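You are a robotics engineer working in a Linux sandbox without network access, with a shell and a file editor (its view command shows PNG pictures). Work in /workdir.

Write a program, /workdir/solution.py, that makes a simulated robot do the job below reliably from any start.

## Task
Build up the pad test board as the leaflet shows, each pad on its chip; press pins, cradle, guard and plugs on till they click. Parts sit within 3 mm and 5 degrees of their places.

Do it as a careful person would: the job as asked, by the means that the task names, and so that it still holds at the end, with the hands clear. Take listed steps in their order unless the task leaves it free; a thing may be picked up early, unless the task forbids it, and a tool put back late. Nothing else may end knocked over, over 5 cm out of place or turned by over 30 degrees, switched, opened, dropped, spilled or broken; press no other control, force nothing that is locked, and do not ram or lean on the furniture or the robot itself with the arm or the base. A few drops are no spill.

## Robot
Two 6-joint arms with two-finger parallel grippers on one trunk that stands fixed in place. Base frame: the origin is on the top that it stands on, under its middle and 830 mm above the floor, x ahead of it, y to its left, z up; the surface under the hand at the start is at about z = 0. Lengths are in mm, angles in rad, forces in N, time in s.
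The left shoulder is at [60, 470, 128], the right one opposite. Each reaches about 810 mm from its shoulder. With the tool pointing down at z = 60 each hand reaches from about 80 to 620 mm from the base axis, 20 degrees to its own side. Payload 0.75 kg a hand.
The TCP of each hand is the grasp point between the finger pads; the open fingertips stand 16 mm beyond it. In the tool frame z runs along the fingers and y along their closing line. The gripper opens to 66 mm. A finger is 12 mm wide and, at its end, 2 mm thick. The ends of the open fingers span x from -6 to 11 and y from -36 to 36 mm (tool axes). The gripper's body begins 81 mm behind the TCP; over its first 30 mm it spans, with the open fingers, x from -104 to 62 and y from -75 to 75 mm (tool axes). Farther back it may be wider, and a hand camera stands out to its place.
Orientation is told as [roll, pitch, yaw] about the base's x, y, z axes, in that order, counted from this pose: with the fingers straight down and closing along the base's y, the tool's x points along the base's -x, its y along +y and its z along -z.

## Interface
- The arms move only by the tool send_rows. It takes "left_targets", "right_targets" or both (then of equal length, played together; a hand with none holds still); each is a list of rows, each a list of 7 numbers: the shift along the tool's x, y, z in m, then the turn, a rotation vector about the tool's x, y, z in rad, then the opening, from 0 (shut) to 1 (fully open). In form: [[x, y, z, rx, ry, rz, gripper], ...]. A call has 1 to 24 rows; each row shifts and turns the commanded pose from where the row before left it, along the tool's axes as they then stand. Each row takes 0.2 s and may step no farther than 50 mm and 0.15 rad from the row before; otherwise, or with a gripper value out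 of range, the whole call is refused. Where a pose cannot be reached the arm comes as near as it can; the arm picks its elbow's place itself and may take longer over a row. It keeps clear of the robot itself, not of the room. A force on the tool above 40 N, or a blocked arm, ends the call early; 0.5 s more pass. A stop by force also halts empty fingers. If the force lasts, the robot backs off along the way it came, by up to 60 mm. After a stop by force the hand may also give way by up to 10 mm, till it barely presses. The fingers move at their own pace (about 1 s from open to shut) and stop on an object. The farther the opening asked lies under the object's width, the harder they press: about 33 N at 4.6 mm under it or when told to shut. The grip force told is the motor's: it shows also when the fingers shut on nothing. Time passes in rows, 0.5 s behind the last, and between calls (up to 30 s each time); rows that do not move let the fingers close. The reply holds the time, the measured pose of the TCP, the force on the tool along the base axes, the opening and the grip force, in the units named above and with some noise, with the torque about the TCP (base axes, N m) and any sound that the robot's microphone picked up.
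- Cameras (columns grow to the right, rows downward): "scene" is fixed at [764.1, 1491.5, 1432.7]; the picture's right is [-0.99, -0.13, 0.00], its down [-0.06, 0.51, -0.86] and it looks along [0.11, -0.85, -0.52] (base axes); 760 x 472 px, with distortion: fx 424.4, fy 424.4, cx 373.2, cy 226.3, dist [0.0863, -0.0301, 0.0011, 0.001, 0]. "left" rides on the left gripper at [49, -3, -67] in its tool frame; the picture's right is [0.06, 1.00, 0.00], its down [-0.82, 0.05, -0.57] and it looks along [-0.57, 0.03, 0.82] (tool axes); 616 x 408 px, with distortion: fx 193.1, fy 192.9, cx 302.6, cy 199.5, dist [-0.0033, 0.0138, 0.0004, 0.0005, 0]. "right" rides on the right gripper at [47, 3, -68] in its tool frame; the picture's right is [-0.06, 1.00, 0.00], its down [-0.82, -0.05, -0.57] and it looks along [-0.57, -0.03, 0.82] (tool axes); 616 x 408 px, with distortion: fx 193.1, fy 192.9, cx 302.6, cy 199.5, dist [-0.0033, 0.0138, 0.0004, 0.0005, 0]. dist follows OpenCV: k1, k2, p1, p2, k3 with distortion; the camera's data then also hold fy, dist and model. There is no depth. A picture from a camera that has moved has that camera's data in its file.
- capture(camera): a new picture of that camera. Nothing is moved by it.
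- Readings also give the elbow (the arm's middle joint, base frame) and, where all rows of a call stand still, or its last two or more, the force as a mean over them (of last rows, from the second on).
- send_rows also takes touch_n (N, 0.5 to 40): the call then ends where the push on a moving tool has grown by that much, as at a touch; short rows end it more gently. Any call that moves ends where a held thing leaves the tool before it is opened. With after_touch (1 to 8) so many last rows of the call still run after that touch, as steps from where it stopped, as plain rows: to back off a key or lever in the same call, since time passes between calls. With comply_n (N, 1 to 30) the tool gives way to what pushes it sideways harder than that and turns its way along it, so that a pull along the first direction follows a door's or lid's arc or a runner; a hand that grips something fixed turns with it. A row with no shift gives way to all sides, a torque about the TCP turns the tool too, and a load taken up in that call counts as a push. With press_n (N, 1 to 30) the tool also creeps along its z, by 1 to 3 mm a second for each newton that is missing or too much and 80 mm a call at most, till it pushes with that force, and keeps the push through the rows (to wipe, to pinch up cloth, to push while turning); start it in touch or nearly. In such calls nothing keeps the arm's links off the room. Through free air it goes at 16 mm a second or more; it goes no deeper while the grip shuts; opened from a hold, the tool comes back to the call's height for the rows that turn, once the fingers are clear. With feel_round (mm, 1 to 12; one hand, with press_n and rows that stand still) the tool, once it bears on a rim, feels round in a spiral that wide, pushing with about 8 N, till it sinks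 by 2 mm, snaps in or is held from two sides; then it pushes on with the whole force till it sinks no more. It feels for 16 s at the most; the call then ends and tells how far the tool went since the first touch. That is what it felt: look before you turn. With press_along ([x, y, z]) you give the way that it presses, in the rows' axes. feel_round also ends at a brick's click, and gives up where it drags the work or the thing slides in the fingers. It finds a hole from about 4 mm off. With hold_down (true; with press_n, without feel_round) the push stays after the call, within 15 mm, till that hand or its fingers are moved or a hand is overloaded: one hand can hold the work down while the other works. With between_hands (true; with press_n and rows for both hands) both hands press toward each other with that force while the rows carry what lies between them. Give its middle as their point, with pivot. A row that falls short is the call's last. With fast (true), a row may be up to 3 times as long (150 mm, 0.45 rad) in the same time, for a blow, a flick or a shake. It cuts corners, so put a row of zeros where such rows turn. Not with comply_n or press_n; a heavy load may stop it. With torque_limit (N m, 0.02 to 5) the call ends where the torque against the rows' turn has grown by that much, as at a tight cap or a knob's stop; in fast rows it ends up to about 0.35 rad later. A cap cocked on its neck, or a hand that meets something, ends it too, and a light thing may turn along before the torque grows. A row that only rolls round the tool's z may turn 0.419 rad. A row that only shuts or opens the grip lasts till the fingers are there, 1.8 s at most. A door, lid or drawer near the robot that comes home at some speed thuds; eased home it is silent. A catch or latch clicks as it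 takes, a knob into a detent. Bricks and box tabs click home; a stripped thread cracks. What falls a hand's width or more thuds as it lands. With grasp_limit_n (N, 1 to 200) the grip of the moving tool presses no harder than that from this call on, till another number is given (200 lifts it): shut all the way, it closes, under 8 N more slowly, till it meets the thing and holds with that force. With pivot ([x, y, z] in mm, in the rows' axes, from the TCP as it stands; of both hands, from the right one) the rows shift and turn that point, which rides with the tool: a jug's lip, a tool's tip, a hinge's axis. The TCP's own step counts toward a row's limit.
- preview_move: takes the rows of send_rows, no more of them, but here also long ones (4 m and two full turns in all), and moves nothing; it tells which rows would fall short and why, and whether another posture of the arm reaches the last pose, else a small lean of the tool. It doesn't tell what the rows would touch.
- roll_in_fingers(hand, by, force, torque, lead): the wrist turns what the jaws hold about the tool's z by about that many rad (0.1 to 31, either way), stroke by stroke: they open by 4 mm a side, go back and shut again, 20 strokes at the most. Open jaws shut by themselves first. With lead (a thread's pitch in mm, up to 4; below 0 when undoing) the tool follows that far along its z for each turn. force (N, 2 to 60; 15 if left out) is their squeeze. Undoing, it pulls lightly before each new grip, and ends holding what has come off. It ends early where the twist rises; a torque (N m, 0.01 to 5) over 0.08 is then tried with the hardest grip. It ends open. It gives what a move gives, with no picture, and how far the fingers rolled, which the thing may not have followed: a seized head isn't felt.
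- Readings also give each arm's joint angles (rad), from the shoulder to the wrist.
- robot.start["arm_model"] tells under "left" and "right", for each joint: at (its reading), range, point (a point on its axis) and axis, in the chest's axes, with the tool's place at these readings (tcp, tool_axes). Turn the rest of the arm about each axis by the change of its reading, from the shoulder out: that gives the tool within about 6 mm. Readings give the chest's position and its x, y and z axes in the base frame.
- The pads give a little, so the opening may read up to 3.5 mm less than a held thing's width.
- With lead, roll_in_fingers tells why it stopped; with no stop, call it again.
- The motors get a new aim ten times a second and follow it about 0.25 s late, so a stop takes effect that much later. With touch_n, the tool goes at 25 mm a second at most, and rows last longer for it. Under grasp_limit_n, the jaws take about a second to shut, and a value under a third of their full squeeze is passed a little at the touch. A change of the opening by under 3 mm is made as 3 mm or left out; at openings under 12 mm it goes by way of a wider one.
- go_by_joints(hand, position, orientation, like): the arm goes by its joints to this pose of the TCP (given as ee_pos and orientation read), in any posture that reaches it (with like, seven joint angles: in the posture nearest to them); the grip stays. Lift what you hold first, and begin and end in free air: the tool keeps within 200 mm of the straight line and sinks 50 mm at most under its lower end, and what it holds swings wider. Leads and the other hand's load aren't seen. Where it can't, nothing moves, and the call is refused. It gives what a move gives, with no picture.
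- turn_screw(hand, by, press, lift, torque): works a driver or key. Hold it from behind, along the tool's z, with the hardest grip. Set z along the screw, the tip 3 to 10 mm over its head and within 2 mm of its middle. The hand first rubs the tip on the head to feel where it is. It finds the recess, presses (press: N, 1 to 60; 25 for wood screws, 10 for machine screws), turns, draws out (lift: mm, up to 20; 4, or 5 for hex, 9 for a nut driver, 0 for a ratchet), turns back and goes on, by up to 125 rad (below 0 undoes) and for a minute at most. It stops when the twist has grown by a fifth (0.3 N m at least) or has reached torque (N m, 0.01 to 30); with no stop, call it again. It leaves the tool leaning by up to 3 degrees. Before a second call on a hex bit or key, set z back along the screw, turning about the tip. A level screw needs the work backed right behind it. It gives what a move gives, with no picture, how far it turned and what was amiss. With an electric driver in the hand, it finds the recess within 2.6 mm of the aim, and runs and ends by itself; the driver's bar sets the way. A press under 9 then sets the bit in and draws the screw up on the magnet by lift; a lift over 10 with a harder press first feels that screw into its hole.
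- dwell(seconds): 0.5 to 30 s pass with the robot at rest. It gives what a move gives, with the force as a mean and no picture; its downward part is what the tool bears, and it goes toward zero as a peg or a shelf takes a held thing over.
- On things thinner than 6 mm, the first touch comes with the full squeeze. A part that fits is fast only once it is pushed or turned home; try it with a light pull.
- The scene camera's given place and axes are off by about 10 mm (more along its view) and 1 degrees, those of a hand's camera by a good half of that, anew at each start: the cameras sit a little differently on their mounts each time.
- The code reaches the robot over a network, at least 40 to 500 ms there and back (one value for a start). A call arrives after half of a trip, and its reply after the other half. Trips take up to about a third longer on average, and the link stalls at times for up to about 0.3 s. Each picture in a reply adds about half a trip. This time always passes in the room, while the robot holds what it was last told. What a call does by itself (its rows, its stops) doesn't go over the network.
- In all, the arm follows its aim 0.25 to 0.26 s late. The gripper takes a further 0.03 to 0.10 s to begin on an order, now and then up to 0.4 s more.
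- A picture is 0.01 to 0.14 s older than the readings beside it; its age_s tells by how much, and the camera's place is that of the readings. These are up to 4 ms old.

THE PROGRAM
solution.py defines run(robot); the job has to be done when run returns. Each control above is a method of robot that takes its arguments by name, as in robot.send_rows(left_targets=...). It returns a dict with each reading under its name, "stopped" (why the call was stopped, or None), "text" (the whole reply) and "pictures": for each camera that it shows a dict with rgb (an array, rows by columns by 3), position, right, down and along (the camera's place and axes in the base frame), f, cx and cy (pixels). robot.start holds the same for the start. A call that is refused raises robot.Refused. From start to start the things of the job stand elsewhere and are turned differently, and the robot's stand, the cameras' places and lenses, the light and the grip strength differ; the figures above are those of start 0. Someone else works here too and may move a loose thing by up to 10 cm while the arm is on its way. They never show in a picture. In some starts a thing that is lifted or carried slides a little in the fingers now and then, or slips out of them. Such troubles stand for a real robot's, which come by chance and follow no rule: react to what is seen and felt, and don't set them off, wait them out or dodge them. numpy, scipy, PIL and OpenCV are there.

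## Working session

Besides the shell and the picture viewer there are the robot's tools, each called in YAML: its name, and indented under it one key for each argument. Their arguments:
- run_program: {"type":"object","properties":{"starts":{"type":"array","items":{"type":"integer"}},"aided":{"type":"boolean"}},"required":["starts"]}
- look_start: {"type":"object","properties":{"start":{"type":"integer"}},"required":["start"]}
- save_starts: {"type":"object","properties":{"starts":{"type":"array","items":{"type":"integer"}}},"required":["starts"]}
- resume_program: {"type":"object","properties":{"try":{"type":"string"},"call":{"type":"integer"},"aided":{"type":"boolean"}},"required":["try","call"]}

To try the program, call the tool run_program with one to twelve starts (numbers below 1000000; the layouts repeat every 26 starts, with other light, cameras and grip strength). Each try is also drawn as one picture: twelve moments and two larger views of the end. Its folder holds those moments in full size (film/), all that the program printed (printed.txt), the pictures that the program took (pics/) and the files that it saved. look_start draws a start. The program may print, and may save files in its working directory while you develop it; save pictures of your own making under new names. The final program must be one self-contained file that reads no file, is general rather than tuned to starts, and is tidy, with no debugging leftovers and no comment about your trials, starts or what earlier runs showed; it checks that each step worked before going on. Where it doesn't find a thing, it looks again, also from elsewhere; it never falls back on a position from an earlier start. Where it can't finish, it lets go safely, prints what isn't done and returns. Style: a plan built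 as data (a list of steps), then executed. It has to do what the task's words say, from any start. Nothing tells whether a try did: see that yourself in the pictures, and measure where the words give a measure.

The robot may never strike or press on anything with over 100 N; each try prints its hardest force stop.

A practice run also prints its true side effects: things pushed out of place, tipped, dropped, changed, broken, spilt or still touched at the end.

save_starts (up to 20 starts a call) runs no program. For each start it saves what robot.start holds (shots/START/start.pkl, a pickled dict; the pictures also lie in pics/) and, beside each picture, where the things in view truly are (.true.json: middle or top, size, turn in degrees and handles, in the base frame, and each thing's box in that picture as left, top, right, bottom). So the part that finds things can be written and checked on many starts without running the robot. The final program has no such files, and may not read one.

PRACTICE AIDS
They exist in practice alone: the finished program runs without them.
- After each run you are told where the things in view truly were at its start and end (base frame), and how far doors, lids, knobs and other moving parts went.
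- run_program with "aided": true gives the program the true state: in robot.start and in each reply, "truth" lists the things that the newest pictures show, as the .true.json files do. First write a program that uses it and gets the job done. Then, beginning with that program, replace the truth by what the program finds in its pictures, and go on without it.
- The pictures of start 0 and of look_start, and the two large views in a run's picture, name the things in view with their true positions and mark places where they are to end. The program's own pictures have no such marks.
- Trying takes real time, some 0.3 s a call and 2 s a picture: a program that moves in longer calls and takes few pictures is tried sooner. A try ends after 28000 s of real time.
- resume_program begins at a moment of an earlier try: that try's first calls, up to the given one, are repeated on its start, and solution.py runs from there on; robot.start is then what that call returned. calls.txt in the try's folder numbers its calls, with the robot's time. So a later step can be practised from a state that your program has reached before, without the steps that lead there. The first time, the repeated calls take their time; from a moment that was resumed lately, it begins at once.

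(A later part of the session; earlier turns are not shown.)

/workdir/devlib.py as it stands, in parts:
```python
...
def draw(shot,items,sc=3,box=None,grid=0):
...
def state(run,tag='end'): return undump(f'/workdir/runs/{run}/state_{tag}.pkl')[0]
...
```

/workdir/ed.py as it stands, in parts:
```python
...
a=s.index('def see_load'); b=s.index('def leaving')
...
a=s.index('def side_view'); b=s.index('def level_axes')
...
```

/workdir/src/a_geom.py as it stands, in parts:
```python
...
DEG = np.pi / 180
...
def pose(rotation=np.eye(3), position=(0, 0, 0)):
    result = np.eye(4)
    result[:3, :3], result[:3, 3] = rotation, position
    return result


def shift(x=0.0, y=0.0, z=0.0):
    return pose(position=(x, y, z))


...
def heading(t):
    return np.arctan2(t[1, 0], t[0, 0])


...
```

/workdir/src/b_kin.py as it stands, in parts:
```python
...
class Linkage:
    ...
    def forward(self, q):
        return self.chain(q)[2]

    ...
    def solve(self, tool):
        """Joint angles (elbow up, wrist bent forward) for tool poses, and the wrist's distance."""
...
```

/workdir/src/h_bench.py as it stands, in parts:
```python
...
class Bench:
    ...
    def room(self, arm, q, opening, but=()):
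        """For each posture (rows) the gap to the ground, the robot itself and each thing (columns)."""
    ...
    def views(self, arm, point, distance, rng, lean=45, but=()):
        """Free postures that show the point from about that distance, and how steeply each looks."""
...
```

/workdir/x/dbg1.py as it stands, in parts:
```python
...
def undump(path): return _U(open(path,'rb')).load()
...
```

```bash
cd /workdir && cat runs/049_start23/printed.txt | cut -c1-170 | sed -n '20,45p;105,227p'
```

```text
  #293   truth fan [650 430 19] err [3.67 -3.09 1.23] tilt 1 
  #293 blue pad [0.8 0.33 0.31 0.16]
  #293   truth blue pad [310 -147 19] err [-1.49 0.91 0.31] tilt 1 
  #293 yellow pad [0.85 0.31 0.24 0.16]
  #293   truth yellow pad [258 -187 20] err [-1.73 1.54 0.3] tilt 2 
  #293 pink pad [0.77 0.44 0.28 0.27]
  #293   truth pink pad [361 -107 18] err [-1.33 0.23 0.44] tilt 1 
  #293 red plug [0.79 0.48 0.35 0.27 0.22]
  #293   truth red plug [605 343 14] err [2.77 -2.75 0.37] tilt 89 
  #293 orange plug [0.72 0.34 0.31 0.22 0.2]
  #293   truth orange plug [488 282 16] err [2.38 -1.67 1.97] tilt 94 
  #293 pin [0.7 0.68 0.68 0.67 0.36 0.31 0.3 0.29]
  #293   truth pin [235 50 6.57] err [0.56 1.06 0.57] tilt 82 
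  #293   truth pin [121 -162 7.22] err [-1.98 2.47 1.22] tilt 83 
  #293   truth pin [293 36 15] err [0.07 0.9 0.91] tilt 83 
  #293   truth pin [156 -98 16] err [-0.77 2.07 1.66] tilt 86 
  #293 white plug [0.59 0.46 0.44 0.43 0.42]
  #302  closer 0.63
  #302   truth white plug [745 206 7.49] err [1.37 -3.8 0.49] tilt 89 
  #302 ok 401s
== [3] lay the blue pad on its chip call 302 t=708
  #304 move blue pad Move right 1.06 True
  #311 approach blue pad [0.84]
  #311   truth blue pad [310 -147 20] err [-1.03 0.67 1.31] tilt 0 
  #311 then Move 1.05 True
  #318 at -0.21 [0.2 0.73 0.14] 24.57 36 [-3.3 -1 -2.7]
  #503 shut 49.70
  #512 held 0.76 0.76 1414 [0.65 0.08 0.72 0.22 -0.31 0.21] [0.65 0.08 0.72 0.22 -0.31 0.21]
  #512   taken False [0.62 0.07 0.74 0.22 -0.31 0.21]
  #512 board 0.76 555 [0.12 -0.26 0.08 -0.42 0.21 -0.06]
  #523 over [-0.86 0.16 -0.67]
  #535 over [0.13 -0.02 0.65]
  #547 in [0 0] 0.53 [0.02 -0.24 0.53]
  #557 board 0.83 936 [0.08 0.2 -0.29 0.24 0.33 0.02]
  #557 mounted 0.74 1689 [0.38 0.55 -0.04 -0.03 -0.02 -0.08]
  #557 ok 139s
== [7] press the first pin in call 557 t=1168
  #559 move pin Move left 0.74 True
  #567 approach pin [0.8 0.3 0.13 0.1]
  #567   truth pin [234 50 6.32] err [0.49 1 0.32] tilt 83 
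  #567 then Move 0.75 True
  #574 at 0.32 [-0.22 -0.15 -0.53] 33.79 25 [4.5 -3.2 -0.4]
  #575 shut 12.60
  #583 held 0.57 0.70 118 [4.74 0.29 -1.31 -0.27 0.02 0] [1.48 0.03 0.54 -1.04 -4.13 -0]
  #583   taken True [2.27 -0.06 0.42 -1.04 -4.13 -0]
  #583 board 0.74 1144 [0.05 0.07 0.55 0.28 -0.86 0.14]
  #585 over [-0.46 -0.61 0.3]
  #589 over [0.17 -0.05 0.59]
  #599 in [0 0] 6.37 [1.21 0.55 6.37]
  #605 TEXT left heard: snap
  #605 pushed 1.95 1 [4.1 -8.4 11] [1.13 0.55 1.95]
  #615 board 0.75 1261 [-0.17 0.24 0.06 0.24 -0.01 0.04]
  #615 mounted 0.63 166 [1.5 -0.72 0.03 0.02 -0.01 -0]
  #615 ok 78s
== [8] press the second pin in call 615 t=1268
  #617 move pin Move left 0.82 True
  #625 approach pin [0.48 0.47 0.12 0]
  #625   truth pin [293 36 15] err [0.43 0.74 0.58] tilt 83 
  #625 then Move 0.82 True
  #631 at 0.01 [0.11 0.72 0.05] 28.56 25 [2.2 -4.6 1.2]
  #632 shut 12.60
  #641 held 0.60 0.61 142 [2.51 -0.15 -1.81 -0.31 -0.11 0] [3.06 -0.19 -1.85 -0.44 -0.44 0]
  #641   taken False [0.12 -0.23 -1.58 -0.31 -0.11 0]
  #641 board 0.71 1178 [0.06 -0.63 0.02 -0.17 0.39 -0.19]
  #644 over [0.47 -0.13 0.87]
  #647 over [-0.22 0.01 -0.56]
  #656 in [0 0] 4.94 [-0.02 0.25 4.94]
  #661 TEXT left heard: snap
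  #661 pushed -0.32 1 [-12 4.7 14] [-0.35 0.11 -0.32]
  #671 board 0.76 1198 [-0.15 0.02 -0.1 -0.26 0.14 -0.1]
  #671 mounted 0.67 170 [-0.61 -0.06 -0.02 0.01 -0.01 -0]
  #671 ok 79s
== [9] press the third pin in call 671 t=1370
  #673 move pin Move right 6.00 True
  #681 approach pin [0.78 0.35 0.11 0.07]
  #681   truth pin [122 -163 7.46] err [-0.74 1.01 1.46] tilt 83 
  #681 then Move 5.89 True
  #693 at -0.07 [-0.03 0.5 0.06] 33.71 25 [1.4 1.6 -2.6]
  #694 shut 12.20
  #704 held 0.69 0.76 116 [2.49 -0.75 -1.33 -0.44 -0.52 -0] [5.19 -0.83 -1.6 -0.13 -2.1 -0]
  #704   taken False [0.26 -0.55 -0.8 -0.44 -0.52 -0]
  #704 board 0.71 396 [0.54 0.28 -0.05 -0.1 0.03 0.38]
  #707 over [-0.32 0.02 -0.52]
  #711 over [0.24 -0.12 -0.16]
  #721 in [0 0] 4.65 [-0.02 -0.32 4.65]
  #727 TEXT right heard: snap
  #727 pushed -0.03 1 [18 24 11] [-0.55 -0.8 -0.03]
  #737 board 0.76 250 [-0.28 0.09 -0.15 0.18 -0.36 0.01]
  #737 mounted 0.63 166 [0.61 -0.14 -0 -0 0.01 -0]
  #737 ok 83s
== [10] press the fourth pin in call 737 t=1485
  #739 move pin Move right 3.04 True
  #748 approach pin [0.7 0.11 0.1 0]
  #748   truth pin [155 -98 15] err [-1.65 1.59 0.84] tilt 84 
  #748 then Move 2.69 True
  #754 at 10.27 [6.07 0.67 -8.29] 34.34 19 [-1.7 3.6 1.3]
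press the fourth pin in: the pin can't be got at
  #771 pin [0.55 0.43 0.32 0.27 0.2]
  #777  closer 0.59
  #783  closer 0.54
  #789  closer 0.55
  #795  closer 0.23
  #801  closer 0.13
  #801   truth pin [155 -98 15] err [-1.53 1.98 0.54] tilt 83 
  #803 move pin Move right 4.14 True
  #813 approach pin [0.56 0.27 0.11 0.1]
  #813   truth pin [156 -98 14] err [-1.26 1.92 0.45] tilt 82 
  #813 then Move 4.33 True
  #819 at 12.18 [4.76 -1.43 -11] 22.65 19 [-1.8 2.5 3.8]
press the fourth pin in: the pin can't be got at
  #838 pin [0.46 0.31 0.3 0.23 0.17]
  #844  closer 0.48
  #850  closer 0.46
  #856  closer 0.48
  #862  closer 0.15
  #868  closer 0.10
  #868   truth pin [155 -98 14] err [-1.74 2.26 -0.42] tilt 83 
  #870 move pin Move right 5.05 True
  #880 approach pin [0.46 0.31 0.15 0.11]
  #880   truth pin [156 -98 14] err [-1.26 2.39 -0.45] tilt 82 
  #880 then Move 5.99 True
  #886 at 13.01 [8.91 -0.29 -9.75] 32.42 19 [-3 0.6 4.2]
press the fourth pin in: the pin can't be got at
  #904 pin [0.37 0.25 0.23 0.22 0.2]
  #910  closer 0.35
  #916  closer 0.09
  #922  closer 0.11
  #928  closer 0.09
  #934  closer 0.23
  #1040 pin [0.37 0.29 0.22 0.2 0.2]
  #1046  closer 0.36
  #1054  closer 0.41
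  #1062  closer 0.25
  #1071  closer 0.08
press the fourth pin in: no pin is to be seen
  #1071 FAILED 458s
== [] lay down what is held call 1071 t=2236
  #1072 ok 1s
== [18] put the leaflet back call 1072 t=2240
  #1083 leaflet 0.71 755 [6.24 -3.95 0.01 0.01 0 -0.2]
  #1083 way 25 [-0.96 -0.82 2.23 -0.16 1.24 -1.26]
  #1089 gripped 2.40 [-2.5 0.2 -0.1]
  #1098 set 2.40 [-0.6 -1.7 -1.6] [4.42 0.07 3.77]
  #1110 leaflet 0.62 733 [-0.38 -1.66 -0.01 -0.03 0.01 -0.14]
  #1112 ok 57s
== [19] take the hands away call 1112 t=2345
  #1112 ok 0s
not done: press the fourth pin in; press the cradle on; lay the first fan in; lay the second fan in; press the guard on; press the red plug in; press the white plug in; p
--------------------------------------------------------------------------------------------------------------------------------------------------------------------------
```

```bash
cd /workdir && cat x/dbg0.py x/dbg1.py; grep -n "^#\?7[45][0-9]\|^ *#\?81[3-9]" runs/049_start23/trace.txt | head -30 | cut -c1-200; grep TEXT runs/049*/printed.txt | grep -v snap | cut -c1-260 | head -20
```

```text
import pickle,time,sys,os,traceback
import numpy as np
np.set_printoptions(linewidth=200,suppress=True,precision=2)
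class DBG: calls=0; now=0; truth={}; last=None; scene=None; views=[]
def _f(v):
    if isinstance(v,(float,np.floating)): return f'{v:.2f}'
    if isinstance(v,np.ndarray): return '['+' '.join(f'{x:.2f}'.rstrip('0').rstrip('.') if abs(x)<10 else f'{x:.0f}' for x in v.ravel())+']'
    return str(v)
def note(*a): print(f'  #{DBG.calls}',*map(_f,a),flush=True)
def heard(arm,reply):
    for l in reply['text'].split('\n'):
        if l.startswith('heard') or 'out of reach' in l: note('TEXT',arm.name,l[:120])
    if reply.get('stopped'): note('STOPPED',arm.name,str(reply['stopped'])[:140],arm.force)
TN={'heat sink':'heat sink','cradle':'fan cradle','guard':'fan guard','fan':'cooling fan','pin':'push pin','pad':'gap pad','plug':'sensor plug'}
def check_truth(thing):
    n=thing.kind.name; n=TN.get(n) or TN[n.split()[-1]]; T=[np.array(t['centre']) for t in DBG.truth.get(n,[])]
    if T:
        e=min((thing.centre-t for t in T),key=np.linalg.norm); note('  truth',thing.kind.name,thing.centre,'err',e,'tilt',int(np.degrees(np.arccos(thing.pose[2,2].clip(-1,1)))),'!!!' if np.linalg.norm(e)>8 else '')
def keep(shots,kind,where,prior=None):
    DBG.views.append((DBG.calls,kind,where,[copy.copy(s) for s in shots])); DBG.views[-1][3][0].prior=prior
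def trace(arm,*a):
    with open('trace.txt','a') as f: print(f'#{DBG.calls}',*map(_f,a),file=f)


class Spy:
    def __init__(s,robot): s.__dict__['r']=robot
    def __getattr__(s,k):
        f=getattr(s.r,k)
        if k in('start','Refused'): return f
        def g(**a):
            r=f(**a); DBG.calls+=1; DBG.last=r; DBG.now=r.get('time',DBG.now)
            for t in r.get('truth') or []:
                if 'size' in t: DBG.truth[t['name']]=[u for u in DBG.truth.get(t['name'],[]) if norm(np.subtract(u['centre'],t['centre']))>6]+[t]
            return r
        return g
def _shot_state(s):
    d=dict(s.__dict__); d['rgb']=cv2.imencode('.png',d['rgb'])[1]; d.pop('smooth'); d['free']=np.packbits(d['free'],1); d['blockers']=[]; return d
def _shot_load(s,d):
    s.__dict__.update(d); s.rgb=cv2.imdecode(d['rgb'],1); s.free=np.unpackbits(d['free'],1).astype(bool); s.smooth=cv2.GaussianBlur(s.rgb.astype(np.float32),(0,0),.6)
Shot.__getstate__=_shot_state; Shot.__setstate__=_shot_load
_G=globals()
class _P(pickle.Pickler):
    def persistent_id(s,o):
        if isinstance(o,Spy): return 'robot'
        if isinstance(o,Kind):
            for k,v in _G.items():
                if v is o: return k
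        if isinstance(o,type) and _G.get(o.__name__) is o and o.__module__==Arm.__module__: return o.__name__
class _U(pickle.Unpickler):
    robot=None
    def persistent_load(s,k): return _U.robot if k=='robot' else _G[k]
def dump(obj,path):
    with open(path,'wb') as f: _P(f,2).dump(obj)
def undump(path): return _U(open(path,'rb')).load()
def snapshot(scene,tag):
    o=scene.overview; scene.overview=[]
    for a in scene.arms: a.reply={k:v for k,v in a.reply.items() if k!='pictures'}
    dump((scene,DBG.calls),f'state_{tag}.pkl'); scene.overview=o
_carry_out=carry_out
def carry_out(scene,step):
    DBG.scene=scene; k=[i for i,s in enumerate(PLAN+TIDYING) if s is step]
    if k: snapshot(scene,k[0])
    t=time.time(); print(f'== {k} {step.what} call {DBG.calls} t={DBG.now:.0f}',flush=True); ok=_carry_out(scene,step); note('ok' if ok else 'FAILED',f'{time.time()-t:.0f}s'); return ok
_run=run
def run(robot):
    spy=_U.robot=Spy(robot)
    try:
        if RESUME and robot.start['time']>0:
            for name,step,steps in RESUME:
                f=f'/workdir/runs/{name}/state_{step}.pkl'; scene,DBG.calls=undump(f if os.path.exists(f) else f'/workdir/runs/{name}/state_end.pkl')
                if all(norm(np.subtract(a.reply[a.name+'_ee_pos'],robot.start[a.name+'_ee_pos']))<8 for a in scene.arms): break
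            else: raise Exception('no matching state')
            for a in scene.arms: a.__dict__={**dict(strain=np.zeros(6),aim=a.q+sag(a.q),failures=[]),**a.__dict__}
            scene.__dict__={**Scene(scene.arms).__dict__,**scene.__dict__}
            scene.assembly.__dict__={**BOARD.__dict__,**scene.assembly.__dict__}
            for k in steps:
                if not carry_out(scene,(PLAN+TIDYING)[k]): break
        else: _run(spy)
    except Exception: print(traceback.format_exc()[-900:])
    finally:
        if DBG.scene: snapshot(DBG.scene,'end')
        if DBG.views: dump(DBG.views,'views.pkl')
    if QUIET: print("-"*1990)
210:#750 settle [-0.63 1.64 36] [0.01 0.14 0.38] [1.75 14 3.15 -1.4 -1.96 2.1] [-0.4 3.4 5.2]
211:#751 settle [-0.42 -0.77 17] [0.17 -0.16 0.19] [-2.29 17 4.23 -2.84 -1.6 1.56] [-1.6 3.7 5.1]
212:#752 settle [0.18 -0.5 10] [0.02 -0.05 0.24] [-0.75 22 5.49 -3.68 -6.03 4.24] [-4.3 1.9 13]
213:#753 settle [0.22 -0.21 10] [-0.42 0.29 0.22] [-3.46 26 4.2 -0.17 -7.99 0.83] [-5.9 -0.3 19]
214:#815 settle [0.62 1.13 35] [-0.1 -0.03 -0.02] [-0.57 17 7.33 0.67 -0.49 -1.48] [-0.9 -0.1 3.3]
215:#816 settle [-0.67 1.74 19] [-0.36 -0.09 0.06] [1.95 19 7.15 -2.42 -2.65 1.9] [0.7 3 5.7]
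216:#817 settle [-0.11 1.24 12] [-0.56 0.21 0.15] [-0.22 22 4.9 0.2 -2.72 -0.71] [-2.2 2.9 12]
217:#818 settle [-0.09 1.53 12] [-0.66 0.33 0.12] [-3.99 26 6.52 3.58 -7.45 -3.87] [-5.6 -2.9 18]
```

```bash
cd /workdir && cat src/k_grasp.py; cat devlib.py | head -120
```

```text
# ---------------------------------------------------------------- choosing grasps

Move = namedtuple("Move", "cost arm hold opening pick goal")
Push = namedtuple("Push", "cost arm pick way goal")
Picks = namedtuple("Picks", "costs postures openings holds")
HOPELESS, DETOUR = 100.0, 3.0


def upright(kind, where):
    """The same pose, with a lying rod rolled so that its y axis is level."""
    axis = where[:3, 2]
    if not kind.round or abs(axis[2]) > 0.95:
        return where
    across = unit(np.cross(UP, axis))
    return pose(np.c_[np.cross(across, axis), across, axis], where[:3, 3])


def symmetries(kind, where):
    """The poses in which a thing is the same to a hand whose fingers close level."""
    lying = kind.round and abs(where[2, 2]) < 0.95
    return upright(kind, where) @ (kind.turns[::36] if lying else kind.turns)


def tool_costs(bench, arm, tools, openings, but, slack=2, near=None):
    """The costs and joint angles of coming down to tool poses; beyond HOPELESS, they tell how far from possible.

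    slack is how far the hand may seem to cut into things; near is a posture to stay close to."""
    q, reach = arm.link.solve(tools)
    inside = np.minimum(q - LOWEST, HIGHEST - q)
    inside[:, 3:] = np.minimum(inside, HIGHEST - np.abs(arm.link.solve(shift(z=40) @ tools)[0]))[:, 3:]
    cost = (np.square(ramp(inside, 0.3, 0)).sum(1) + ramp(reach, 560, REACH)
            + 0.1 * np.square(q[:, 3]) + 0.02 * np.square(q[:, 5]) + (1 + tools[:, 2, 2]))
    cost += 0 if near is None else 2 * ramp(np.abs(q - near).max(1), 0.2, 0.6)
    cost += sum(2 * ramp(np.abs(q - failure).max(1), 0.25, 0.1) for failure in arm.failures)
    excess = np.max([(reach - REACH) / 3, -50 * inside.min(1), 50 * (tools[:, 2, 2] + 0.55 - 0.05 * slack)], 0)
    reached = excess < 0
    if reached.any():
        room = np.minimum(*(bench.room(arm, each, np.broadcast_to(openings, len(q))[reached], but) for each in (
            q[reached], at_height(arm.link, q[reached], tools[reached, 2, 3] + 20))))
        room[:, 0] += 2.5
        cost[reached] += 18 * np.square(ramp(room, 3, -6)).sum(1)
        excess[reached] = -slack - room.min(1)
    return np.where(excess > 0, HOPELESS + excess, cost), q


def hold_costs(bench, arm, kind, where, holds, openings, but, slack=2, near=None):
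    """For each hold of a thing at this pose: the best way for the open hand to be there."""
    tools = np.repeat(symmetries(kind, where) @ np.array(holds)[:, None], len(openings), 1)
    ranks = np.tile(np.arange(len(openings)), tools.shape[:2])[:, :tools.shape[1]]
    costs, q = tool_costs(bench, arm, tools.reshape(-1, 4, 4), np.array(openings)[ranks.ravel()], but, slack, near)
    costs = np.where(costs < HOPELESS, costs, np.inf).reshape(ranks.shape) + 0.6 * ranks
    best = np.arange(len(costs)), costs.argmin(1)
    return Picks(costs[best], q.reshape(*ranks.shape, 6)[best], np.array(openings)[ranks[best]], np.array(holds))


def square_picks(bench, arm, thing, where, near=None):
    kind = thing.kind
    openings = [min(kind.width + extra, OPEN) for extra in (12, 6)]
    picks = hold_costs(bench, arm, kind, where, [hold.pose for hold in kind.holds], openings, [thing], near=near)
    return picks._replace(costs=picks.costs + [hold.cost for hold in kind.holds])


def straddle(kind, where, tools, margins):
    """Tool poses, moved along their closing lines, and openings that leave these two margins beside a part."""
    rim = apply(where, kind.shape.edges(apply(inverse(where), 5000 * UP))[0])
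    rim = np.vstack([rim[rim[:, 2] > rim[:, 2].min() + depth - 1] - depth * UP for depth in (0, 6, 12)])
    x, y, z = np.moveaxis((rim - tools[:, None, :3, 3]) @ tools[:, :3, :3] - FINGERTIP, -1, 0)
    passed = (z < 1) & (x > 0.36 * z - 7) & (x < 7 - 0.2 * z)
    low, high = np.where(passed, y, 99).min(1) - margins[:, 0], np.where(passed, y, -99).max(1) + margins[:, 1]
    tools[:, :3, 3] += tools[:, :3, 1] * (low + high)[:, None] / 2
    return tools, high - low


def askew_picks(bench, arm, thing, where, near=None):
    """Ways to take a part that lies too far off or too near a wall: the hand comes turned, rolled or off the
    middle, and the part turns into the fingers as they shut."""
    kind, rng = thing.kind, np.random.default_rng(0)
    places, square = symmetries(kind, where), np.array([hold.pose for hold in kind.holds])
    # Each way is a shift along the part, one along the fingers, a turn, a roll and the margins beside the part.
    low, high, usual, scale = np.transpose(
        [(-17, 5, 0, 8), (-1.5, 1, 0, 1), (-0.8, 0.8, 0, 0.26), (-0.55, 0.55, 0, 0.2)] + 2 * [(0, 6, 6, 4)]
        if kind.round else
        [(10 - kind.size[0] / 2, kind.size[0] / 2 - 10, 0, 20), (-2, 3, 0, 2), (-0.6, 0.6, 0, 0.2), (-0.18, 0.18, 0, 0.08)]
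        + 2 * [(2, 6, 6, 3)])
    ways, seeds = np.tile(usual, (1600, 1)), rng.integers((len(places), len(square)), size=(1600, 2))
    for share in (0.3, 0.15, 0.08, 0.04):
        if len(ways) < 100:
            ways, seeds = np.tile(ways, (12, 1)), np.tile(seeds, (12, 1))
        ways[40:] = np.clip(ways[40:] + rng.normal(size=ways[40:].shape) * share * (high - low), low, high)
        holds = square[seeds[:, 1]]
        holds[:, 2 * kind.round, 3] += ways[:, 0]
        holds[:, :3, 3] += holds[:, :3, 2] * ways[:, 1:2]
        tools = places[seeds[:, 0]] @ holds
        skew = (Rotation.from_rotvec(ways[:, 2:3] * UP)
                * Rotation.from_rotvec(ways[:, 3:4] * np.cross(tools[:, :3, 1], UP))).as_matrix()
        lever = tools[:, :3, :3] @ (FINGERTIP - 3.5 * UP)
        tools[:, :3, 3] += lever - np.einsum("nij,nj->ni", skew, lever)
        tools[:, :3, :3] = skew @ tools[:, :3, :3]
        tools, openings = straddle(kind, where, tools, ways[:, 4:])
        costs, q = tool_costs(bench, arm, tools, np.clip(openings, 0, OPEN), [thing], near=near)
        misfit = np.abs(openings - OPEN / 2 - 4) - OPEN / 2 + 4
        costs = np.where(misfit > 0, np.maximum(costs, HOPELESS) + misfit, costs)
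        costs += np.square((ways - usual) / scale).sum(1) * np.where(costs < HOPELESS, 1, 0.1)
        best = np.argsort(costs)[:40]
        ways, seeds = ways[best], seeds[best]
    best = best[np.unique(seeds, axis=0, return_index=True)[1]]
    return Picks(np.where(costs < HOPELESS, costs, np.inf)[best], q[best], openings[best], holds[best])


def place_costs(bench, arm, thing, where, holds, wanted):
    costs = np.full(len(holds), np.inf)
    if np.any(wanted):
        costs[wanted] = hold_costs(bench, arm, thing.kind, where, holds[wanted], [thing.kind.width + 6], [thing]).costs
    return costs


def cheapest(arm, picks, further, goal):
    total = picks.costs + further
    k = total.argmin()
    return Move(total[k], arm, picks.holds[k], picks.openings[k], picks.postures[k], goal)


def free_spots(scene, thing):
    """Poses in which a thing could lie well clear of all others."""
    kind = thing.kind
    points = np.c_[scene.rng.uniform((60, -420), (760, 420), (4000, 2)), np.zeros(4000)]
    around = points[:, None] + lattice((-1, 1, 3), (-1, 1, 3), (0, 0, 1)) * (max(kind.size) / 2 + 12)
    levels = scene.level(around)
    good = (np.ptp(levels, axis=1) == 0) & (norm(points[:, :2] - scene.board.pose[:2, 3], axis=1) < 330)
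    good &= scene.on_top(around).all(1)
    for other in scene.things:
        if other is not thing:
            good &= gaps(other.kind.solids, other.pose, around, np.zeros(9)) > 22
    return [flat(*point[:2], level, scene.rng.uniform(-np.pi, np.pi)) @ kind.rests[0]
            for point, level in zip(points[good], levels[good, 0])]


def pushed(thing, point, way):
    """Where a thing comes to lie when a point of it is pushed along a level way."""
    where, gyration = thing.pose, norm(thing.kind.size) / 3.8
    for share in np.arange(10) / 10:
        centre = apply(where, thing.kind.middle)
        lever = np.cross(UP, point + share * way - centre) / gyration
        slide = np.linalg.solve(np.eye(3) + np.outer(lever, lever), way / 10)
        where = shift(*centre + slide) @ turn("z", lever @ slide / gyration) @ shift(*-centre) @ where
    return where


def pushing_posture(scene, arm, thing, point, way, near):
    """The cost and joint angles of the best way to set shut fingers before a point that is to be pushed."""
    tools = random_attitudes(scene.rng, 500, (-55, 55), 25)
    tools = tools[tools[:, :3, 2] @ unit(way) > -0.3]
    tools[:, :3, 3] = point - 12 * unit(way) - tools[:, :3, :3] @ FINGERTIP
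    tools[:, 2, 3] += np.abs(tools[:, 2, :2]) @ (5, 2)
    costs, q = tool_costs(scene, arm, tools, 0, (), 0, near)
    for share in (0.5, 1):
        further = tool_costs(scene, arm, shift(*share * (way + 9 * unit(way))) @ tools, 0, [thing], 0)[0]
        costs = np.maximum(costs, further)
    return costs.min(), q[costs.argmin()]


def choose_push(scene, thing, arms, near):
    """The push with shut fingers that leaves a part easiest to grasp."""
    def clearance(where):
        points = apply(where, thing.kind.skin)
        return np.array([(points[:, 2] - scene.level(points)).min()] + [
            gaps(other.kind.solids, other.pose, points[None], 0 * points[:, 0])[0]
            for other in scene.things if other is not thing])

    best, skin = Push(np.inf, arms[0], None, None, None), apply(thing.pose, thing.kind.skin)
    sideways = upright(thing.kind, thing.pose)[:2, 1]
    for quarter, place, length in itertools.product(range(4), (0.08, 0.5, 0.92), (25, 45, 70)):
        frame = flat(0, 0, 0, np.arctan2(sideways[1], sideways[0]) + quarter * np.pi / 2)
        x, y, z = apply(inverse(frame), skin).T
        across = y.min() + place * np.ptp(y)
        point, way = apply(frame, (x[np.abs(y - across) < 7].min(), across, 0)), length * frame[:3, 0]
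        point[2] = scene.level(point + np.outer(np.linspace(-0.6, 1, 9), way)).max() + 2.5
        goal = pushed(thing, point, way)
        if (z[np.abs(y - across) < 7].max() < point[2] + 4 or goal[:2, 1] @ thing.pose[:2, 1] < 0.5
                or (clearance(goal) < np.minimum(clearance(thing.pose), 2) - 2).any()):
            continue
        centre = apply(goal, thing.kind.middle)
        venture = 0.1 * norm(centre - thing.centre) * (not scene.on_top(centre))
        for arm in arms:
            cost, q = pushing_posture(scene, arm, thing, point, way, near)
            cost += venture + DETOUR
            if cost < min(best.cost, HOPELESS):
                cost += min(askew_picks(scene, each, thing, goal).costs.min() for each in scene.arms) + DETOUR
                best = min(best, Push(cost, arm, q, way + 9 * unit(way), goal), key=lambda push: push.cost)
    return best


def choose_move(scene, thing, seat, planned=None, limit=np.inf):
    """The best way to bring a thing to its seat, or else to a spot from where that is easy.

    Ways that cost more than limit are of no interest."""
    arms, near = ([planned.arm], planned.pick) if planned else (scene.arms, None)
    picks = {arm: square_picks(scene, arm, thing, thing.pose, near) for arm in arms}
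    final = np.array([hold.final for hold in thing.kind.holds])
    seats = {arm: place_costs(scene, arm, thing, seat, picks[arms[0]].holds, final) for arm in scene.arms}
    best = min((cheapest(arm, picks[arm], seats[arm], seat) for arm in arms), key=lambda move: move.cost)
    if min(best.cost, limit) > 2 * DETOUR and min(picks[arm].costs.min() for arm in arms) > DETOUR:
        for arm in arms:
            picks[arm] = Picks(*map(np.concatenate, zip(picks[arm], askew_picks(scene, arm, thing, thing.pose, near))))
    easiest = min(picks[arm].costs.min() for arm in arms)
    spots = [planned.goal] if isinstance(planned, Move) and planned.goal is not seat else []
    for count, spot in enumerate(spots + free_spots(scene, thing) if easiest + 2 * DETOUR < best.cost else []):
        if min(best.cost, limit) < easiest + DETOUR + 0.7 + count / 30:
            break
        onward = min((square_picks(scene, arm, thing, spot).costs + seats[arm]).min() for arm in scene.arms)
        for arm in arms if onward / 2 + DETOUR + easiest < best.cost else []:
            places = place_costs(scene, arm, thing, spot, picks[arm].holds, np.isfinite(picks[arm].costs))
            best = min(best, cheapest(arm, picks[arm], places + onward / 2 + DETOUR, spot), key=lambda move: move.cost)
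    if min(best.cost, limit) > 4 * DETOUR and easiest > 2 * DETOUR:
        return min(best, choose_push(scene, thing, arms, near), key=lambda move: move.cost)
    return best
import glob,os
_src=open('/workdir/x/dbg0.py').read()+'RESUME=None;QUIET=0\n'+''.join(open(f).read() for f in sorted(glob.glob('/workdir/src/*.py')))+open('/workdir/x/dbg1.py').read()
exec(compile(_src,'SRC','exec'))
import pickle
from dev import zoom,save,pics,camT
def draw(shot,items,sc=3,box=None,grid=0):
    px=[shot.project(apply(w,shot.outline(s,w)[0])) for s,w in items]
    if box is None:
        a=np.vstack(px); 
        if len(a)==0: a=np.array([[0,0],[616,408]])
        box=(max(0,int(a[:,0].min())-15),max(0,int(a[:,1].min())-15),min(616,int(a[:,0].max())+15),min(408,int(a[:,1].max())+15))
    o=zoom(shot.rgb,box,sc,grid)
    for p in px:
        for u,v in p: cv2.circle(o,(int(((u-box[0]+.5)*sc-.5)*8),int(((v-box[1]+.5)*sc-.5)*8)),8,(255,0,255),-1,cv2.LINE_AA,3)
    return o
def fit_params(make,par,free,views,reaches=(4,3,2,1.5,1.5),sigma=None,verbose=True):
    """views: list of [shot,pose]; joint fit of params and per-view poses"""
    par=dict(par)
    for reach in reaches:
        base=make(par); alts=[make({**par,k:par[k]+1e-3}) for k in free]
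        J=[];O=[];W=[]; n=len(free)+6*len(views)
        for i,(shot,w) in enumerate(views):
            tc=inverse(shot.camera)@w; eye=inverse(tc)[:3,3]
            pts,tan=base.edges(eye); ok=~base.hides(eye,pts)&shot.shows(shot.pixels(apply(tc,pts)))
            px,nr=shot.normals(tc,pts[ok],tan[ok]); off,st=shot.crossings(px,nr,reach)
            j=np.zeros((ok.sum(),n))
            for k,a in enumerate(alts):
                q=a.edges(eye)[0]
                if len(q)!=len(pts): continue
                j[:,k]=((shot.pixels(apply(tc,q[ok]))-px)*nr).sum(1)/1e-3
            for k,s in enumerate(np.eye(6)*1e-4): j[:,len(free)+6*i+k]=((shot.pixels(apply(tc@from_twist(s),pts[ok]))-px)*nr).sum(1)/1e-4
            J.append(j);O.append(off);W.append(np.clip((st-.015)/.05,0,1))
        J=np.vstack(J);O=np.concatenate(O);W=np.concatenate(W); x=np.zeros(n)
        D=np.diag(np.r_[np.ones(len(free))*.3,np.tile(1/np.square(spread(30,10) if sigma is None else sigma),len(views))])
        for s in(1,.6,.4,.3,.3):
            w=W/(1+((O-J@x)/max(s*reach,.5))**2)**2; H=J.T@(J*w[:,None])+D; x=np.linalg.solve(H,J.T@(w*O))
        for k,name in enumerate(free): par[name]+=x[k]
        for i,v in enumerate(views): v[1]=v[1]@from_twist(x[len(free)+6*i:][:6])
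    sd=np.sqrt(np.diag(np.linalg.inv(H)))*.5
    if verbose: print(' '.join(f'{k}={par[k]:.2f}({sd[i]:.2f})' for i,k in enumerate(free)), 'score',(W*np.exp(-.5*((O-J@x)/.7)**2)).mean())
    return par
def unpack(d):
    s=Shot.__new__(Shot); s.__dict__.update(d); s.smooth=cv2.GaussianBlur(s.rgb.astype(np.float32),(0,0),.6); s.blockers=[]; return s
def crop(s,P,half,size=300,gamma=.6,upright=True):
    """virtual camera aimed at P, upright"""
    C=s.camera[:3,3]; z=unit(np.array(P)-C); x=unit(np.cross(z,UP)); y=np.cross(z,x); g=np.linspace(-half,half,size)
    X=np.array(P)+g[None,:,None]*x+g[:,None,None]*y
    o=cv2.remap(s.rgb,s.project(X).astype(np.float32),None,cv2.INTER_CUBIC)
    return (255*(o/255.)**gamma).astype(np.uint8)
np.set_printoptions(linewidth=200,suppress=True,precision=2)
class _R: pass
def load(run,calibrated=True):
    d=pickle.load(open(glob.glob(f'/workdir/runs/{run}/data.pkl')[-1],'rb')); r=_R(); r.start=d['start']
    arms={h:Arm(r,h) for h in('left','right')}
    for a,(l,lens,lf) in zip(arms.values(),d['cal']):
        a.lens_fit=lf; a.lens=lf[0]
        if calibrated: a.link.__dict__.update(l); a.lens=lens
    shots=[]
    for l in d['log']:
        a=arms[l['hand']]; a.opening=l['opening']; p=dict(l['picture']); p['rgb']=cv2.imdecode(p['rgb'],1)
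        a.q=l['q']; s=Shot(p,a); s.tag=l['tag']; s.at=l.get('at'); s.truth=l['truth']; shots.append(s)
    d['truth']=[t for t in d['truth'] if 'size' in t]; d['arms']=list(arms.values()); d['shots']=shots; d['robot']=r
    return d
def true(d,name): return [t for t in d['truth'] if t['name']==name]
def ortho(s,W,z,half,res=1,grid=20):
    g=np.arange(-half,half,res); X=np.stack([*np.meshgrid(g,-g),np.full((len(g),)*2,z)],-1); px=s.project(apply(W,X))
    o=cv2.remap(s.rgb,px.astype(np.float32),None,cv2.INTER_CUBIC); o[~s.shows(px,0)]//=3
    if grid:
        for v in np.arange(-(half//grid)*grid,half,grid):
            p=int((v+half)/res); cv2.line(o,(p,0),(p,6),(255,255,0)); cv2.line(o,(0,p),(6,p),(255,255,0))
            if v%(2*grid)==0: cv2.putText(o,str(int(v)),(p-10,18),0,.35,(255,255,0)); cv2.putText(o,str(int(-v)),(8,p+4),0,.35,(255,255,0))
    return o
ALL=[os.path.basename(os.path.dirname(f)) for f in sorted(glob.glob('/workdir/runs/01[89]_*/data.pkl'),key=lambda f:int(f.split('start')[1].split('/')[0]))]
KINDS={k.name:k for k in list(globals().values()) if isinstance(k,Kind)}
def scene(r):
    d=load(r); things,cal=pickle.load(open('/workdir/v/big.pkl','rb'))[r]; sc=Scene(d['arms'])
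    for a,(l,lens,lf) in zip(sc.arms,cal): a.link.__dict__.update(l); a.lens=lens; a.q=np.array([-0.09,-0.22,1.48,0,1.78,-0.35])
    for s in d['shots']: s.refresh()
    sc.things+=[Thing(KINDS[n],w) for n,w in things if n!='camera post']; sc.board=sc.of(BOARD)[0]; return d,sc
import json
def state(run,tag='end'): return undump(f'/workdir/runs/{run}/state_{tag}.pkl')[0]
def run_pics(run): return sorted(glob.glob(f'/workdir/runs/{run}/pics/*_[lr]*.png'),key=lambda f:int(os.path.basename(f).split('_')[0]))
def pic_shot(sc,f,opening=66):
    p=json.load(open(f[:-3]+'json')); p['rgb']=cv2.imread(f)[...,::-1]; a=sc.arms['right' in os.path.basename(f)]; a.opening=opening
    a.q=a.told.solve(camera_pose(p)@inverse(a.mount))[0]; return Shot(p,a)
def why(sc,th,where=None,opening=None,n=3):
    k=th.kind; where=th.pose if where is None else where; lying=k.round and abs(where[2,2])<.95
    tools=upright(k,where)@(k.turns[::12] if lying else k.turns)@np.array([h.pose for h in k.holds])[:,None]
    names=['ground','robot']+[t.kind.name for t in sc.things if t is not th]
    for arm in sc.arms:
        q,r=arm.link.solve(tools); ok=within_reach(q,r)&(tools[...,2,2]<-.45); idx=np.argwhere(ok)
        if not len(idx): print('  ',arm.name,'out of reach',r.min().round()); continue
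        room=sc.room(arm,q[ok],opening or k.width+6,[th]); room[:,0]+=2.5
        for i in np.argsort(-room.min(1))[:n]:
            print('  ',arm.name,'hold',idx[i],'lean',int(np.degrees(np.arccos(-tools[tuple(idx[i])][2,2]))),[(names[j],round(float(room[i,j]),1)) for j in np.argsort(room[i])[:3]])
def planmap(sc,extra=(),pts=(),s=0.55):
    img=np.full((int(1300*s),int(1100*s),3),255,np.uint8); P=lambda p:np.rint(np.c_[(p[:,0]+150)*s,(650-p[:,1])*s]).astype(np.int32)
    for t in list(sc.things)+list(extra):
        B=list(t.kind.solids)+([np.array([-t.kind.size/2,t.kind.size/2])] if 'tray' in t.kind.name else [])
        for b in B: cv2.polylines(img,[cv2.convexHull(P(apply(t.pose,lattice(*((a,c,2) for a,c in b.T)))))],True,(255,0,0) if t in extra else (0,0,0))
    for p in pts: cv2.circle(img,tuple(P(np.array([p]))[0].tolist()),1,(0,160,0),-1)
    return img
```

```bash
cd /workdir && cat > t33.py <<'E'
from devlib import *
run=sys.argv[1]; sc=state(run,sys.argv[2]); V=undump(f'runs/{run}/views.pkl')
T=[]
for call,kind,where,shots in V:
    if str(call) in sys.argv[3:]:
        for s in shots[-1:]:
            s.blockers=[]
            T.append(draw(s,[(t.kind.shape,t.pose) for t in sc.things if len(t.kind.shape.points)]+[(kind.shape,where)],1.3,(0,0,616,300)))
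cv2.imwrite('v/a.png',np.vstack([np.hstack((T+[0*T[0]])[i:i+2]) for i in range(0,len(T),2)])[...,::-1])
E
python t33.py 049_start23 10 748 813 880; python - <<'E'
import os;os.chdir('/workdir')
from devlib import *
sc=state('049_start23','end'); a=sc.arms[1]
names=['ground','robot']+[t.kind.name for t in sc.things]
for q in a.failures:
    for dz in (0,10):
        qq=a.link.solve(shift(z=dz)@a.link.forward(q))[0]; r=sc.room(a,qq,19)[0]
        print(qq,a.link.forward(q)[:3,2],[(names[j],round(float(r[j]),1)) for j in np.argsort(r)[:4]])
for t in sc.things: print(t.kind.name,t.pose[:3,3],round(heading(t.pose)/DEG))
E
```

```text
[ 1.73  0.33  1.99 -0.83  0.99 -0.99] [ 0.56  0.01 -0.83] [('heat sink tray', 0.2), ('ground', 2.9), ('camera post', 2.9), ('robot', 60.0)]
[ 1.73  0.31  1.99 -0.82  1.01 -1.01] [ 0.56  0.01 -0.83] [('heat sink tray', 0.6), ('camera post', 2.9), ('ground', 12.9), ('robot', 60.0)]
[ 1.62  0.28  1.99 -0.61  0.91 -1.24] [ 0.38  0.01 -0.92] [('heat sink tray', -1.1), ('ground', 3.4), ('camera post', 21.3), ('robot', 60.0)]
[ 1.62  0.26  1.98 -0.6   0.94 -1.26] [ 0.38  0.01 -0.92] [('heat sink tray', -0.1), ('ground', 13.4), ('camera post', 21.3), ('robot', 60.0)]
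[ 1.71  0.32  1.99 -0.8   0.97 -1.03] [ 0.54  0.01 -0.84] [('heat sink tray', -0.6), ('ground', 2.2), ('camera post', 5.7), ('robot', 60.0)]
[ 1.71  0.3   1.99 -0.79  0.99 -1.05] [ 0.54  0.01 -0.84] [('heat sink tray', -0.5), ('camera post', 5.7), ('ground', 12.2), ('robot', 60.0)]
camera post [0. 0. 0.] 0
robot's foot [ 60. 470.   0.] 0
robot's foot [  60. -470.    0.] 0
board [452.9   84.11   0.  ] 45
leaflet [191.49 237.48   0.  ] 36
heat sink tray [269.27 -96.25   0.  ] 38
fan tray [618.59 291.4    0.  ] 42
sign [709.79 647.11   0.  ] 138
cradle [607.86 207.63   8.04] 42
guard [706.51 296.76   8.23] 42
fan [525.14 226.07   8.6 ] 93
fan [649.93 430.11   9.24] 54
red plug [608.35 358.84  14.27] -99
orange plug [504.32 282.84  17.26] -56
white plug [760.43 200.8    7.31] 167
blue pad [418.82  67.41  25.6 ] 45
pink pad [444.48  92.66  27.6 ] 45
yellow pad [470.14 117.91  23.6 ] 45
heat sink [444.48  92.66  31.6 ] 45
pin [410.06  33.54  22.6 ] 45
pin [478.9  151.78  22.6 ] 45
pin [504.15 126.12  22.6 ] 45
```

View /workdir/v/a.png

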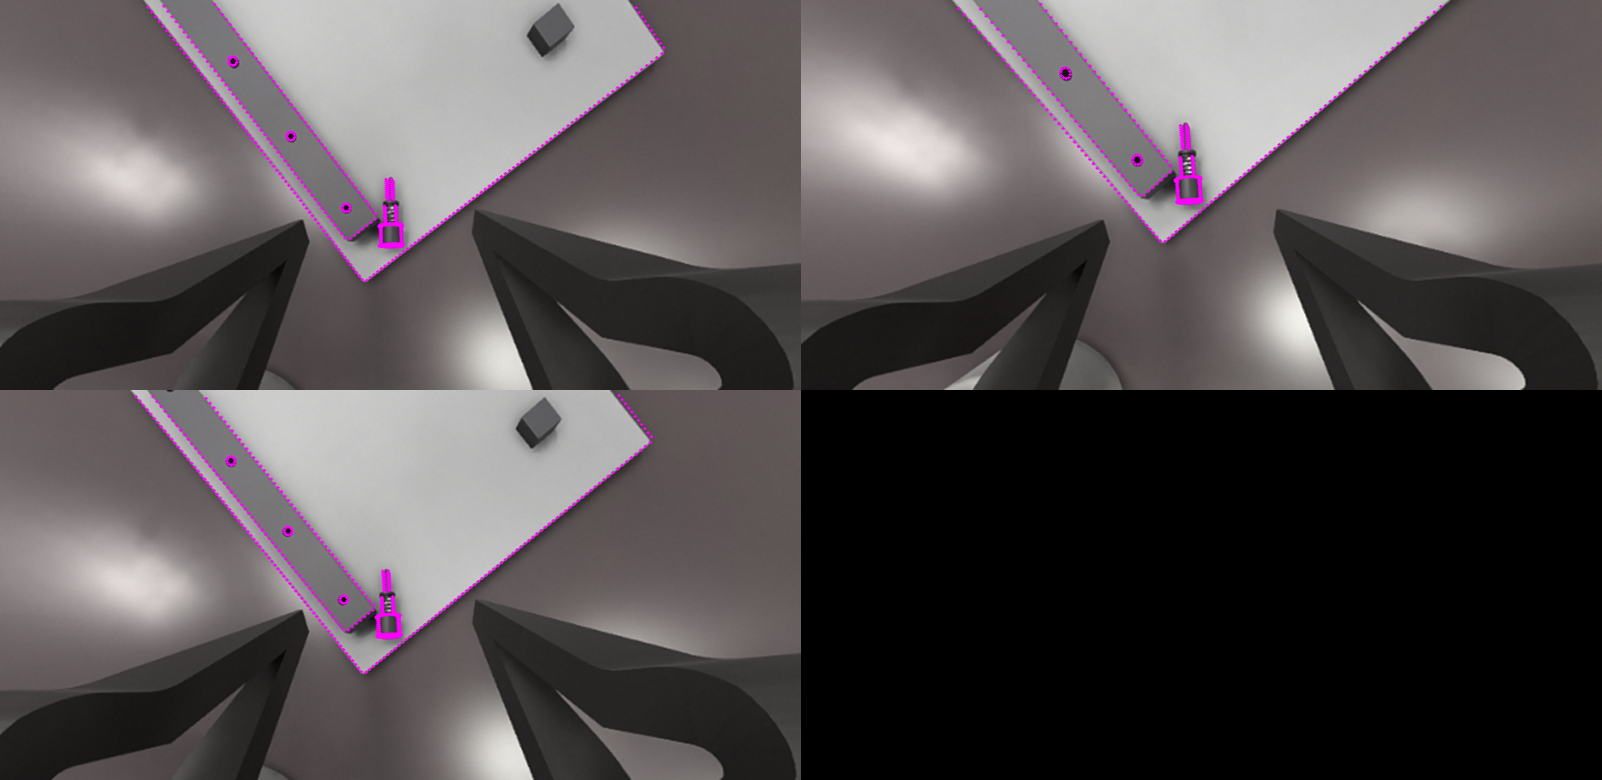

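```bash
cd /workdir && cat runs/049_start5/printed.txt | cut -c1-150 | sed -n '/\[7\]/,$p' | grep -v "closer\|taken False\| over " | head -80; grep -n "truth pin" runs/049_start11/printed.txt | head -5
```

```text
== [7] press the first pin in call 550 t=939
  #552 move pin Move right 1.26 True
  #561 approach pin [0.47 0.45 0.24 0.14]
  #561   truth pin [99 -217 13] err [0.54 -0.65 -0.96] tilt 83 
  #561 then Move 1.20 True
  #569 at 0.25 [0.34 -0.79 -0.12] 23.16 25 [0.9 -6.3 -1]
  #570 shut 12.40
  #579 held 0.55 0.61 110 [2.2 0.45 -0.26 0.35 -0.19 -0] [6.47 1.18 -0.22 3.4 -0.78 0]
  #579 board 0.66 1133 [-0.37 0.01 0.96 1.19 -0.09 0.19]
  #599 in [0 0] 14.81 [0.6 -0.24 15]
  #608 held 0.54 0.58 110 [2.06 0.15 -0.25 0.15 -0.2 -0] [7.94 1.09 -0.18 2.87 -0.95 0]
  #608 board 0.68 1120 [0.32 0.45 -0.25 0.16 -0.14 -0.17]
  #639 in [0 0] 4.94 [-0.34 0.23 4.94]
  #645 TEXT right heard: snap
  #645 pushed 1.21 1 [7.5 5.6 11] [-0.54 0.26 1.21]
  #655 board 0.74 881 [-0.5 -0.45 0.33 -0.08 0.06 0.27]
  #655 mounted 0.62 169 [1.04 -0.37 0 -0.01 -0.04 0]
  #655 ok 107s
== [8] press the second pin in call 655 t=1067
  #657 move pin Move left 2.29 True
  #665 approach pin [0.7 0.38 0.05 0]
  #665   truth pin [56 -193 14] err [0.72 -0.44 1.7] tilt 80 
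  #665 then Move 3.28 True
  #671 at -0.30 [-0.64 -0.47 0.08] 20.84 25 [-0.2 -23 3.7]
  #672 shut 12.40
  #681 held 0.62 0.64 130 [2.21 0.49 -3.49 0.29 -0.12 0] [3.88 0.54 -3.15 0.38 -3.49 -0.01]
  #681 board 0.78 1142 [-0.42 -0.81 0.09 -0.78 0.04 -0.2]
  #703 in [0 0] 14.37 [-0.73 0.04 14]
  #712 held 0.57 0.69 130 [1.71 -0.13 -3.56 -0.25 -0.1 -0] [0.03 3.01 -3.28 1.83 -2.99 -0.01]
  #712   taken True [1.34 2.75 -3.31 1.83 -2.99 -0.01]
  #712 board 0.80 1144 [0.12 0.01 -0.15 -0.04 -0 -0.05]
  #728 in [0 0] 14.56 [-0.31 -0.62 15]
  #762 in [-1.4 0] 3.97 [1.49 -0.66 3.97]
  #768 TEXT left heard: snap
  #768 pushed -0.41 1 [-4.8 -1.8 15] [1.08 -0.29 -0.41]
  #778 board 0.81 1223 [0.36 0.47 -0.11 -0.19 -0.08 -0.02]
  #778 mounted 0.73 169 [-0.2 0.18 -0.01 0 -0.02 0]
  #778 ok 125s
== [9] press the third pin in call 778 t=1211
  #780 move pin Move right 4.12 False
  #790 approach pin [0.74 0.29 0.07 0]
  #790   truth pin [6.54 -94 7.51] err [0.54 -0.3 1.51] tilt 84 
  #790 then Move 4.15 False
  #799 at -0.52 [-0.11 0.21 0.56] 14.99 25 [0.7 -1.7 -2]
  #800 shut 12.40
  #813 move pin Move left 0.67 True
  #821 approach pin [0.31 0.16 0.15]
press the third pin in: the pin isn't where it was
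  #824 move pin Move left 4.88 False
  #832 approach pin [0.42 0.18 0 0]
  #832   truth pin [212 -21 11] err [-0.87 -0.48 -0.87] tilt 95 
  #832 then Move 5.12 False
  #844 at 4.33 [-0.96 0.14 -4.35] 1.01 25 [-2.2 9.9 -0.1]
press the third pin in: the pin can't be got at
  #864 pin [0.69 0.52 0.5 0.32 0.32 0.28]
  #900   truth pin [211 138 7.08] err [-0.64 -0.37 1.08] tilt 83 
  #902 move pin Move left 0.68 True
  #911 approach pin [0.14 0 0]
press the third pin in: the pin isn't where it was
  #927 pin [0.74 0.56 0.55 0.35 0.35 0.35]
  #964   truth pin [211 137 6.27] err [-0.96 -0.77 0.27] tilt 84 
  #964   truth pin [372 -5.54 18] err [-16 70 -26] tilt 82 !!!
  #966 move pin Move left 0.68 True
  #974 approach pin [0.3 0.26 0]
press the third pin in: the pin isn't where it was
  #974 FAILED 252s
== [] lay down what is held call 974 t=1615
  #975 ok 1s
== [18] put the leaflet back call 975 t=1618
  #987 leaflet 0.54 829 [-0.1 0.46 0 0.02 -0.01 0.02]
  #987 way 25 [-1.22 -0.89 2.26 -0.08 1.24 -1.48]
  #991 gripped 2.70 [-2.5 -0.3 2.3]
  #1000 set 2.70 [-0.3 -1.1 4.8] [-1.59 1.89 -2.87]
  #1012 leaflet 0.72 650 [-3.22 7 -0.01 -0.03 0 0.13]
  #1014 ok 44s
== [19] take the hands away call 1014 t=1707
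  #1014 ok 0s
not done: press the third pin in; press the fourth pin in; press the cradle on; lay the first fan in; lay the second fan in; press the guard on; press
------------------------------------------------------------------------------------------------------------------------------------------------------
28:  #310   truth pink pad [280 -217 19] err [-3.45 -0.61 0.55] tilt 2 
39:  #349   truth pin [244 -84 15] err [-4.43 0.57 1.13] tilt 82 
40:  #349   truth pin [170 -109 14] err [-4.16 -1.12 -0.21] tilt 82 
41:  #349   truth pin [87 -229 9.24] err [-2.9 -1.71 0.24] tilt 96 
64:  #408   truth pink pad [279 -217 19] err [-3.59 -0.68 1.49] tilt 0 
```

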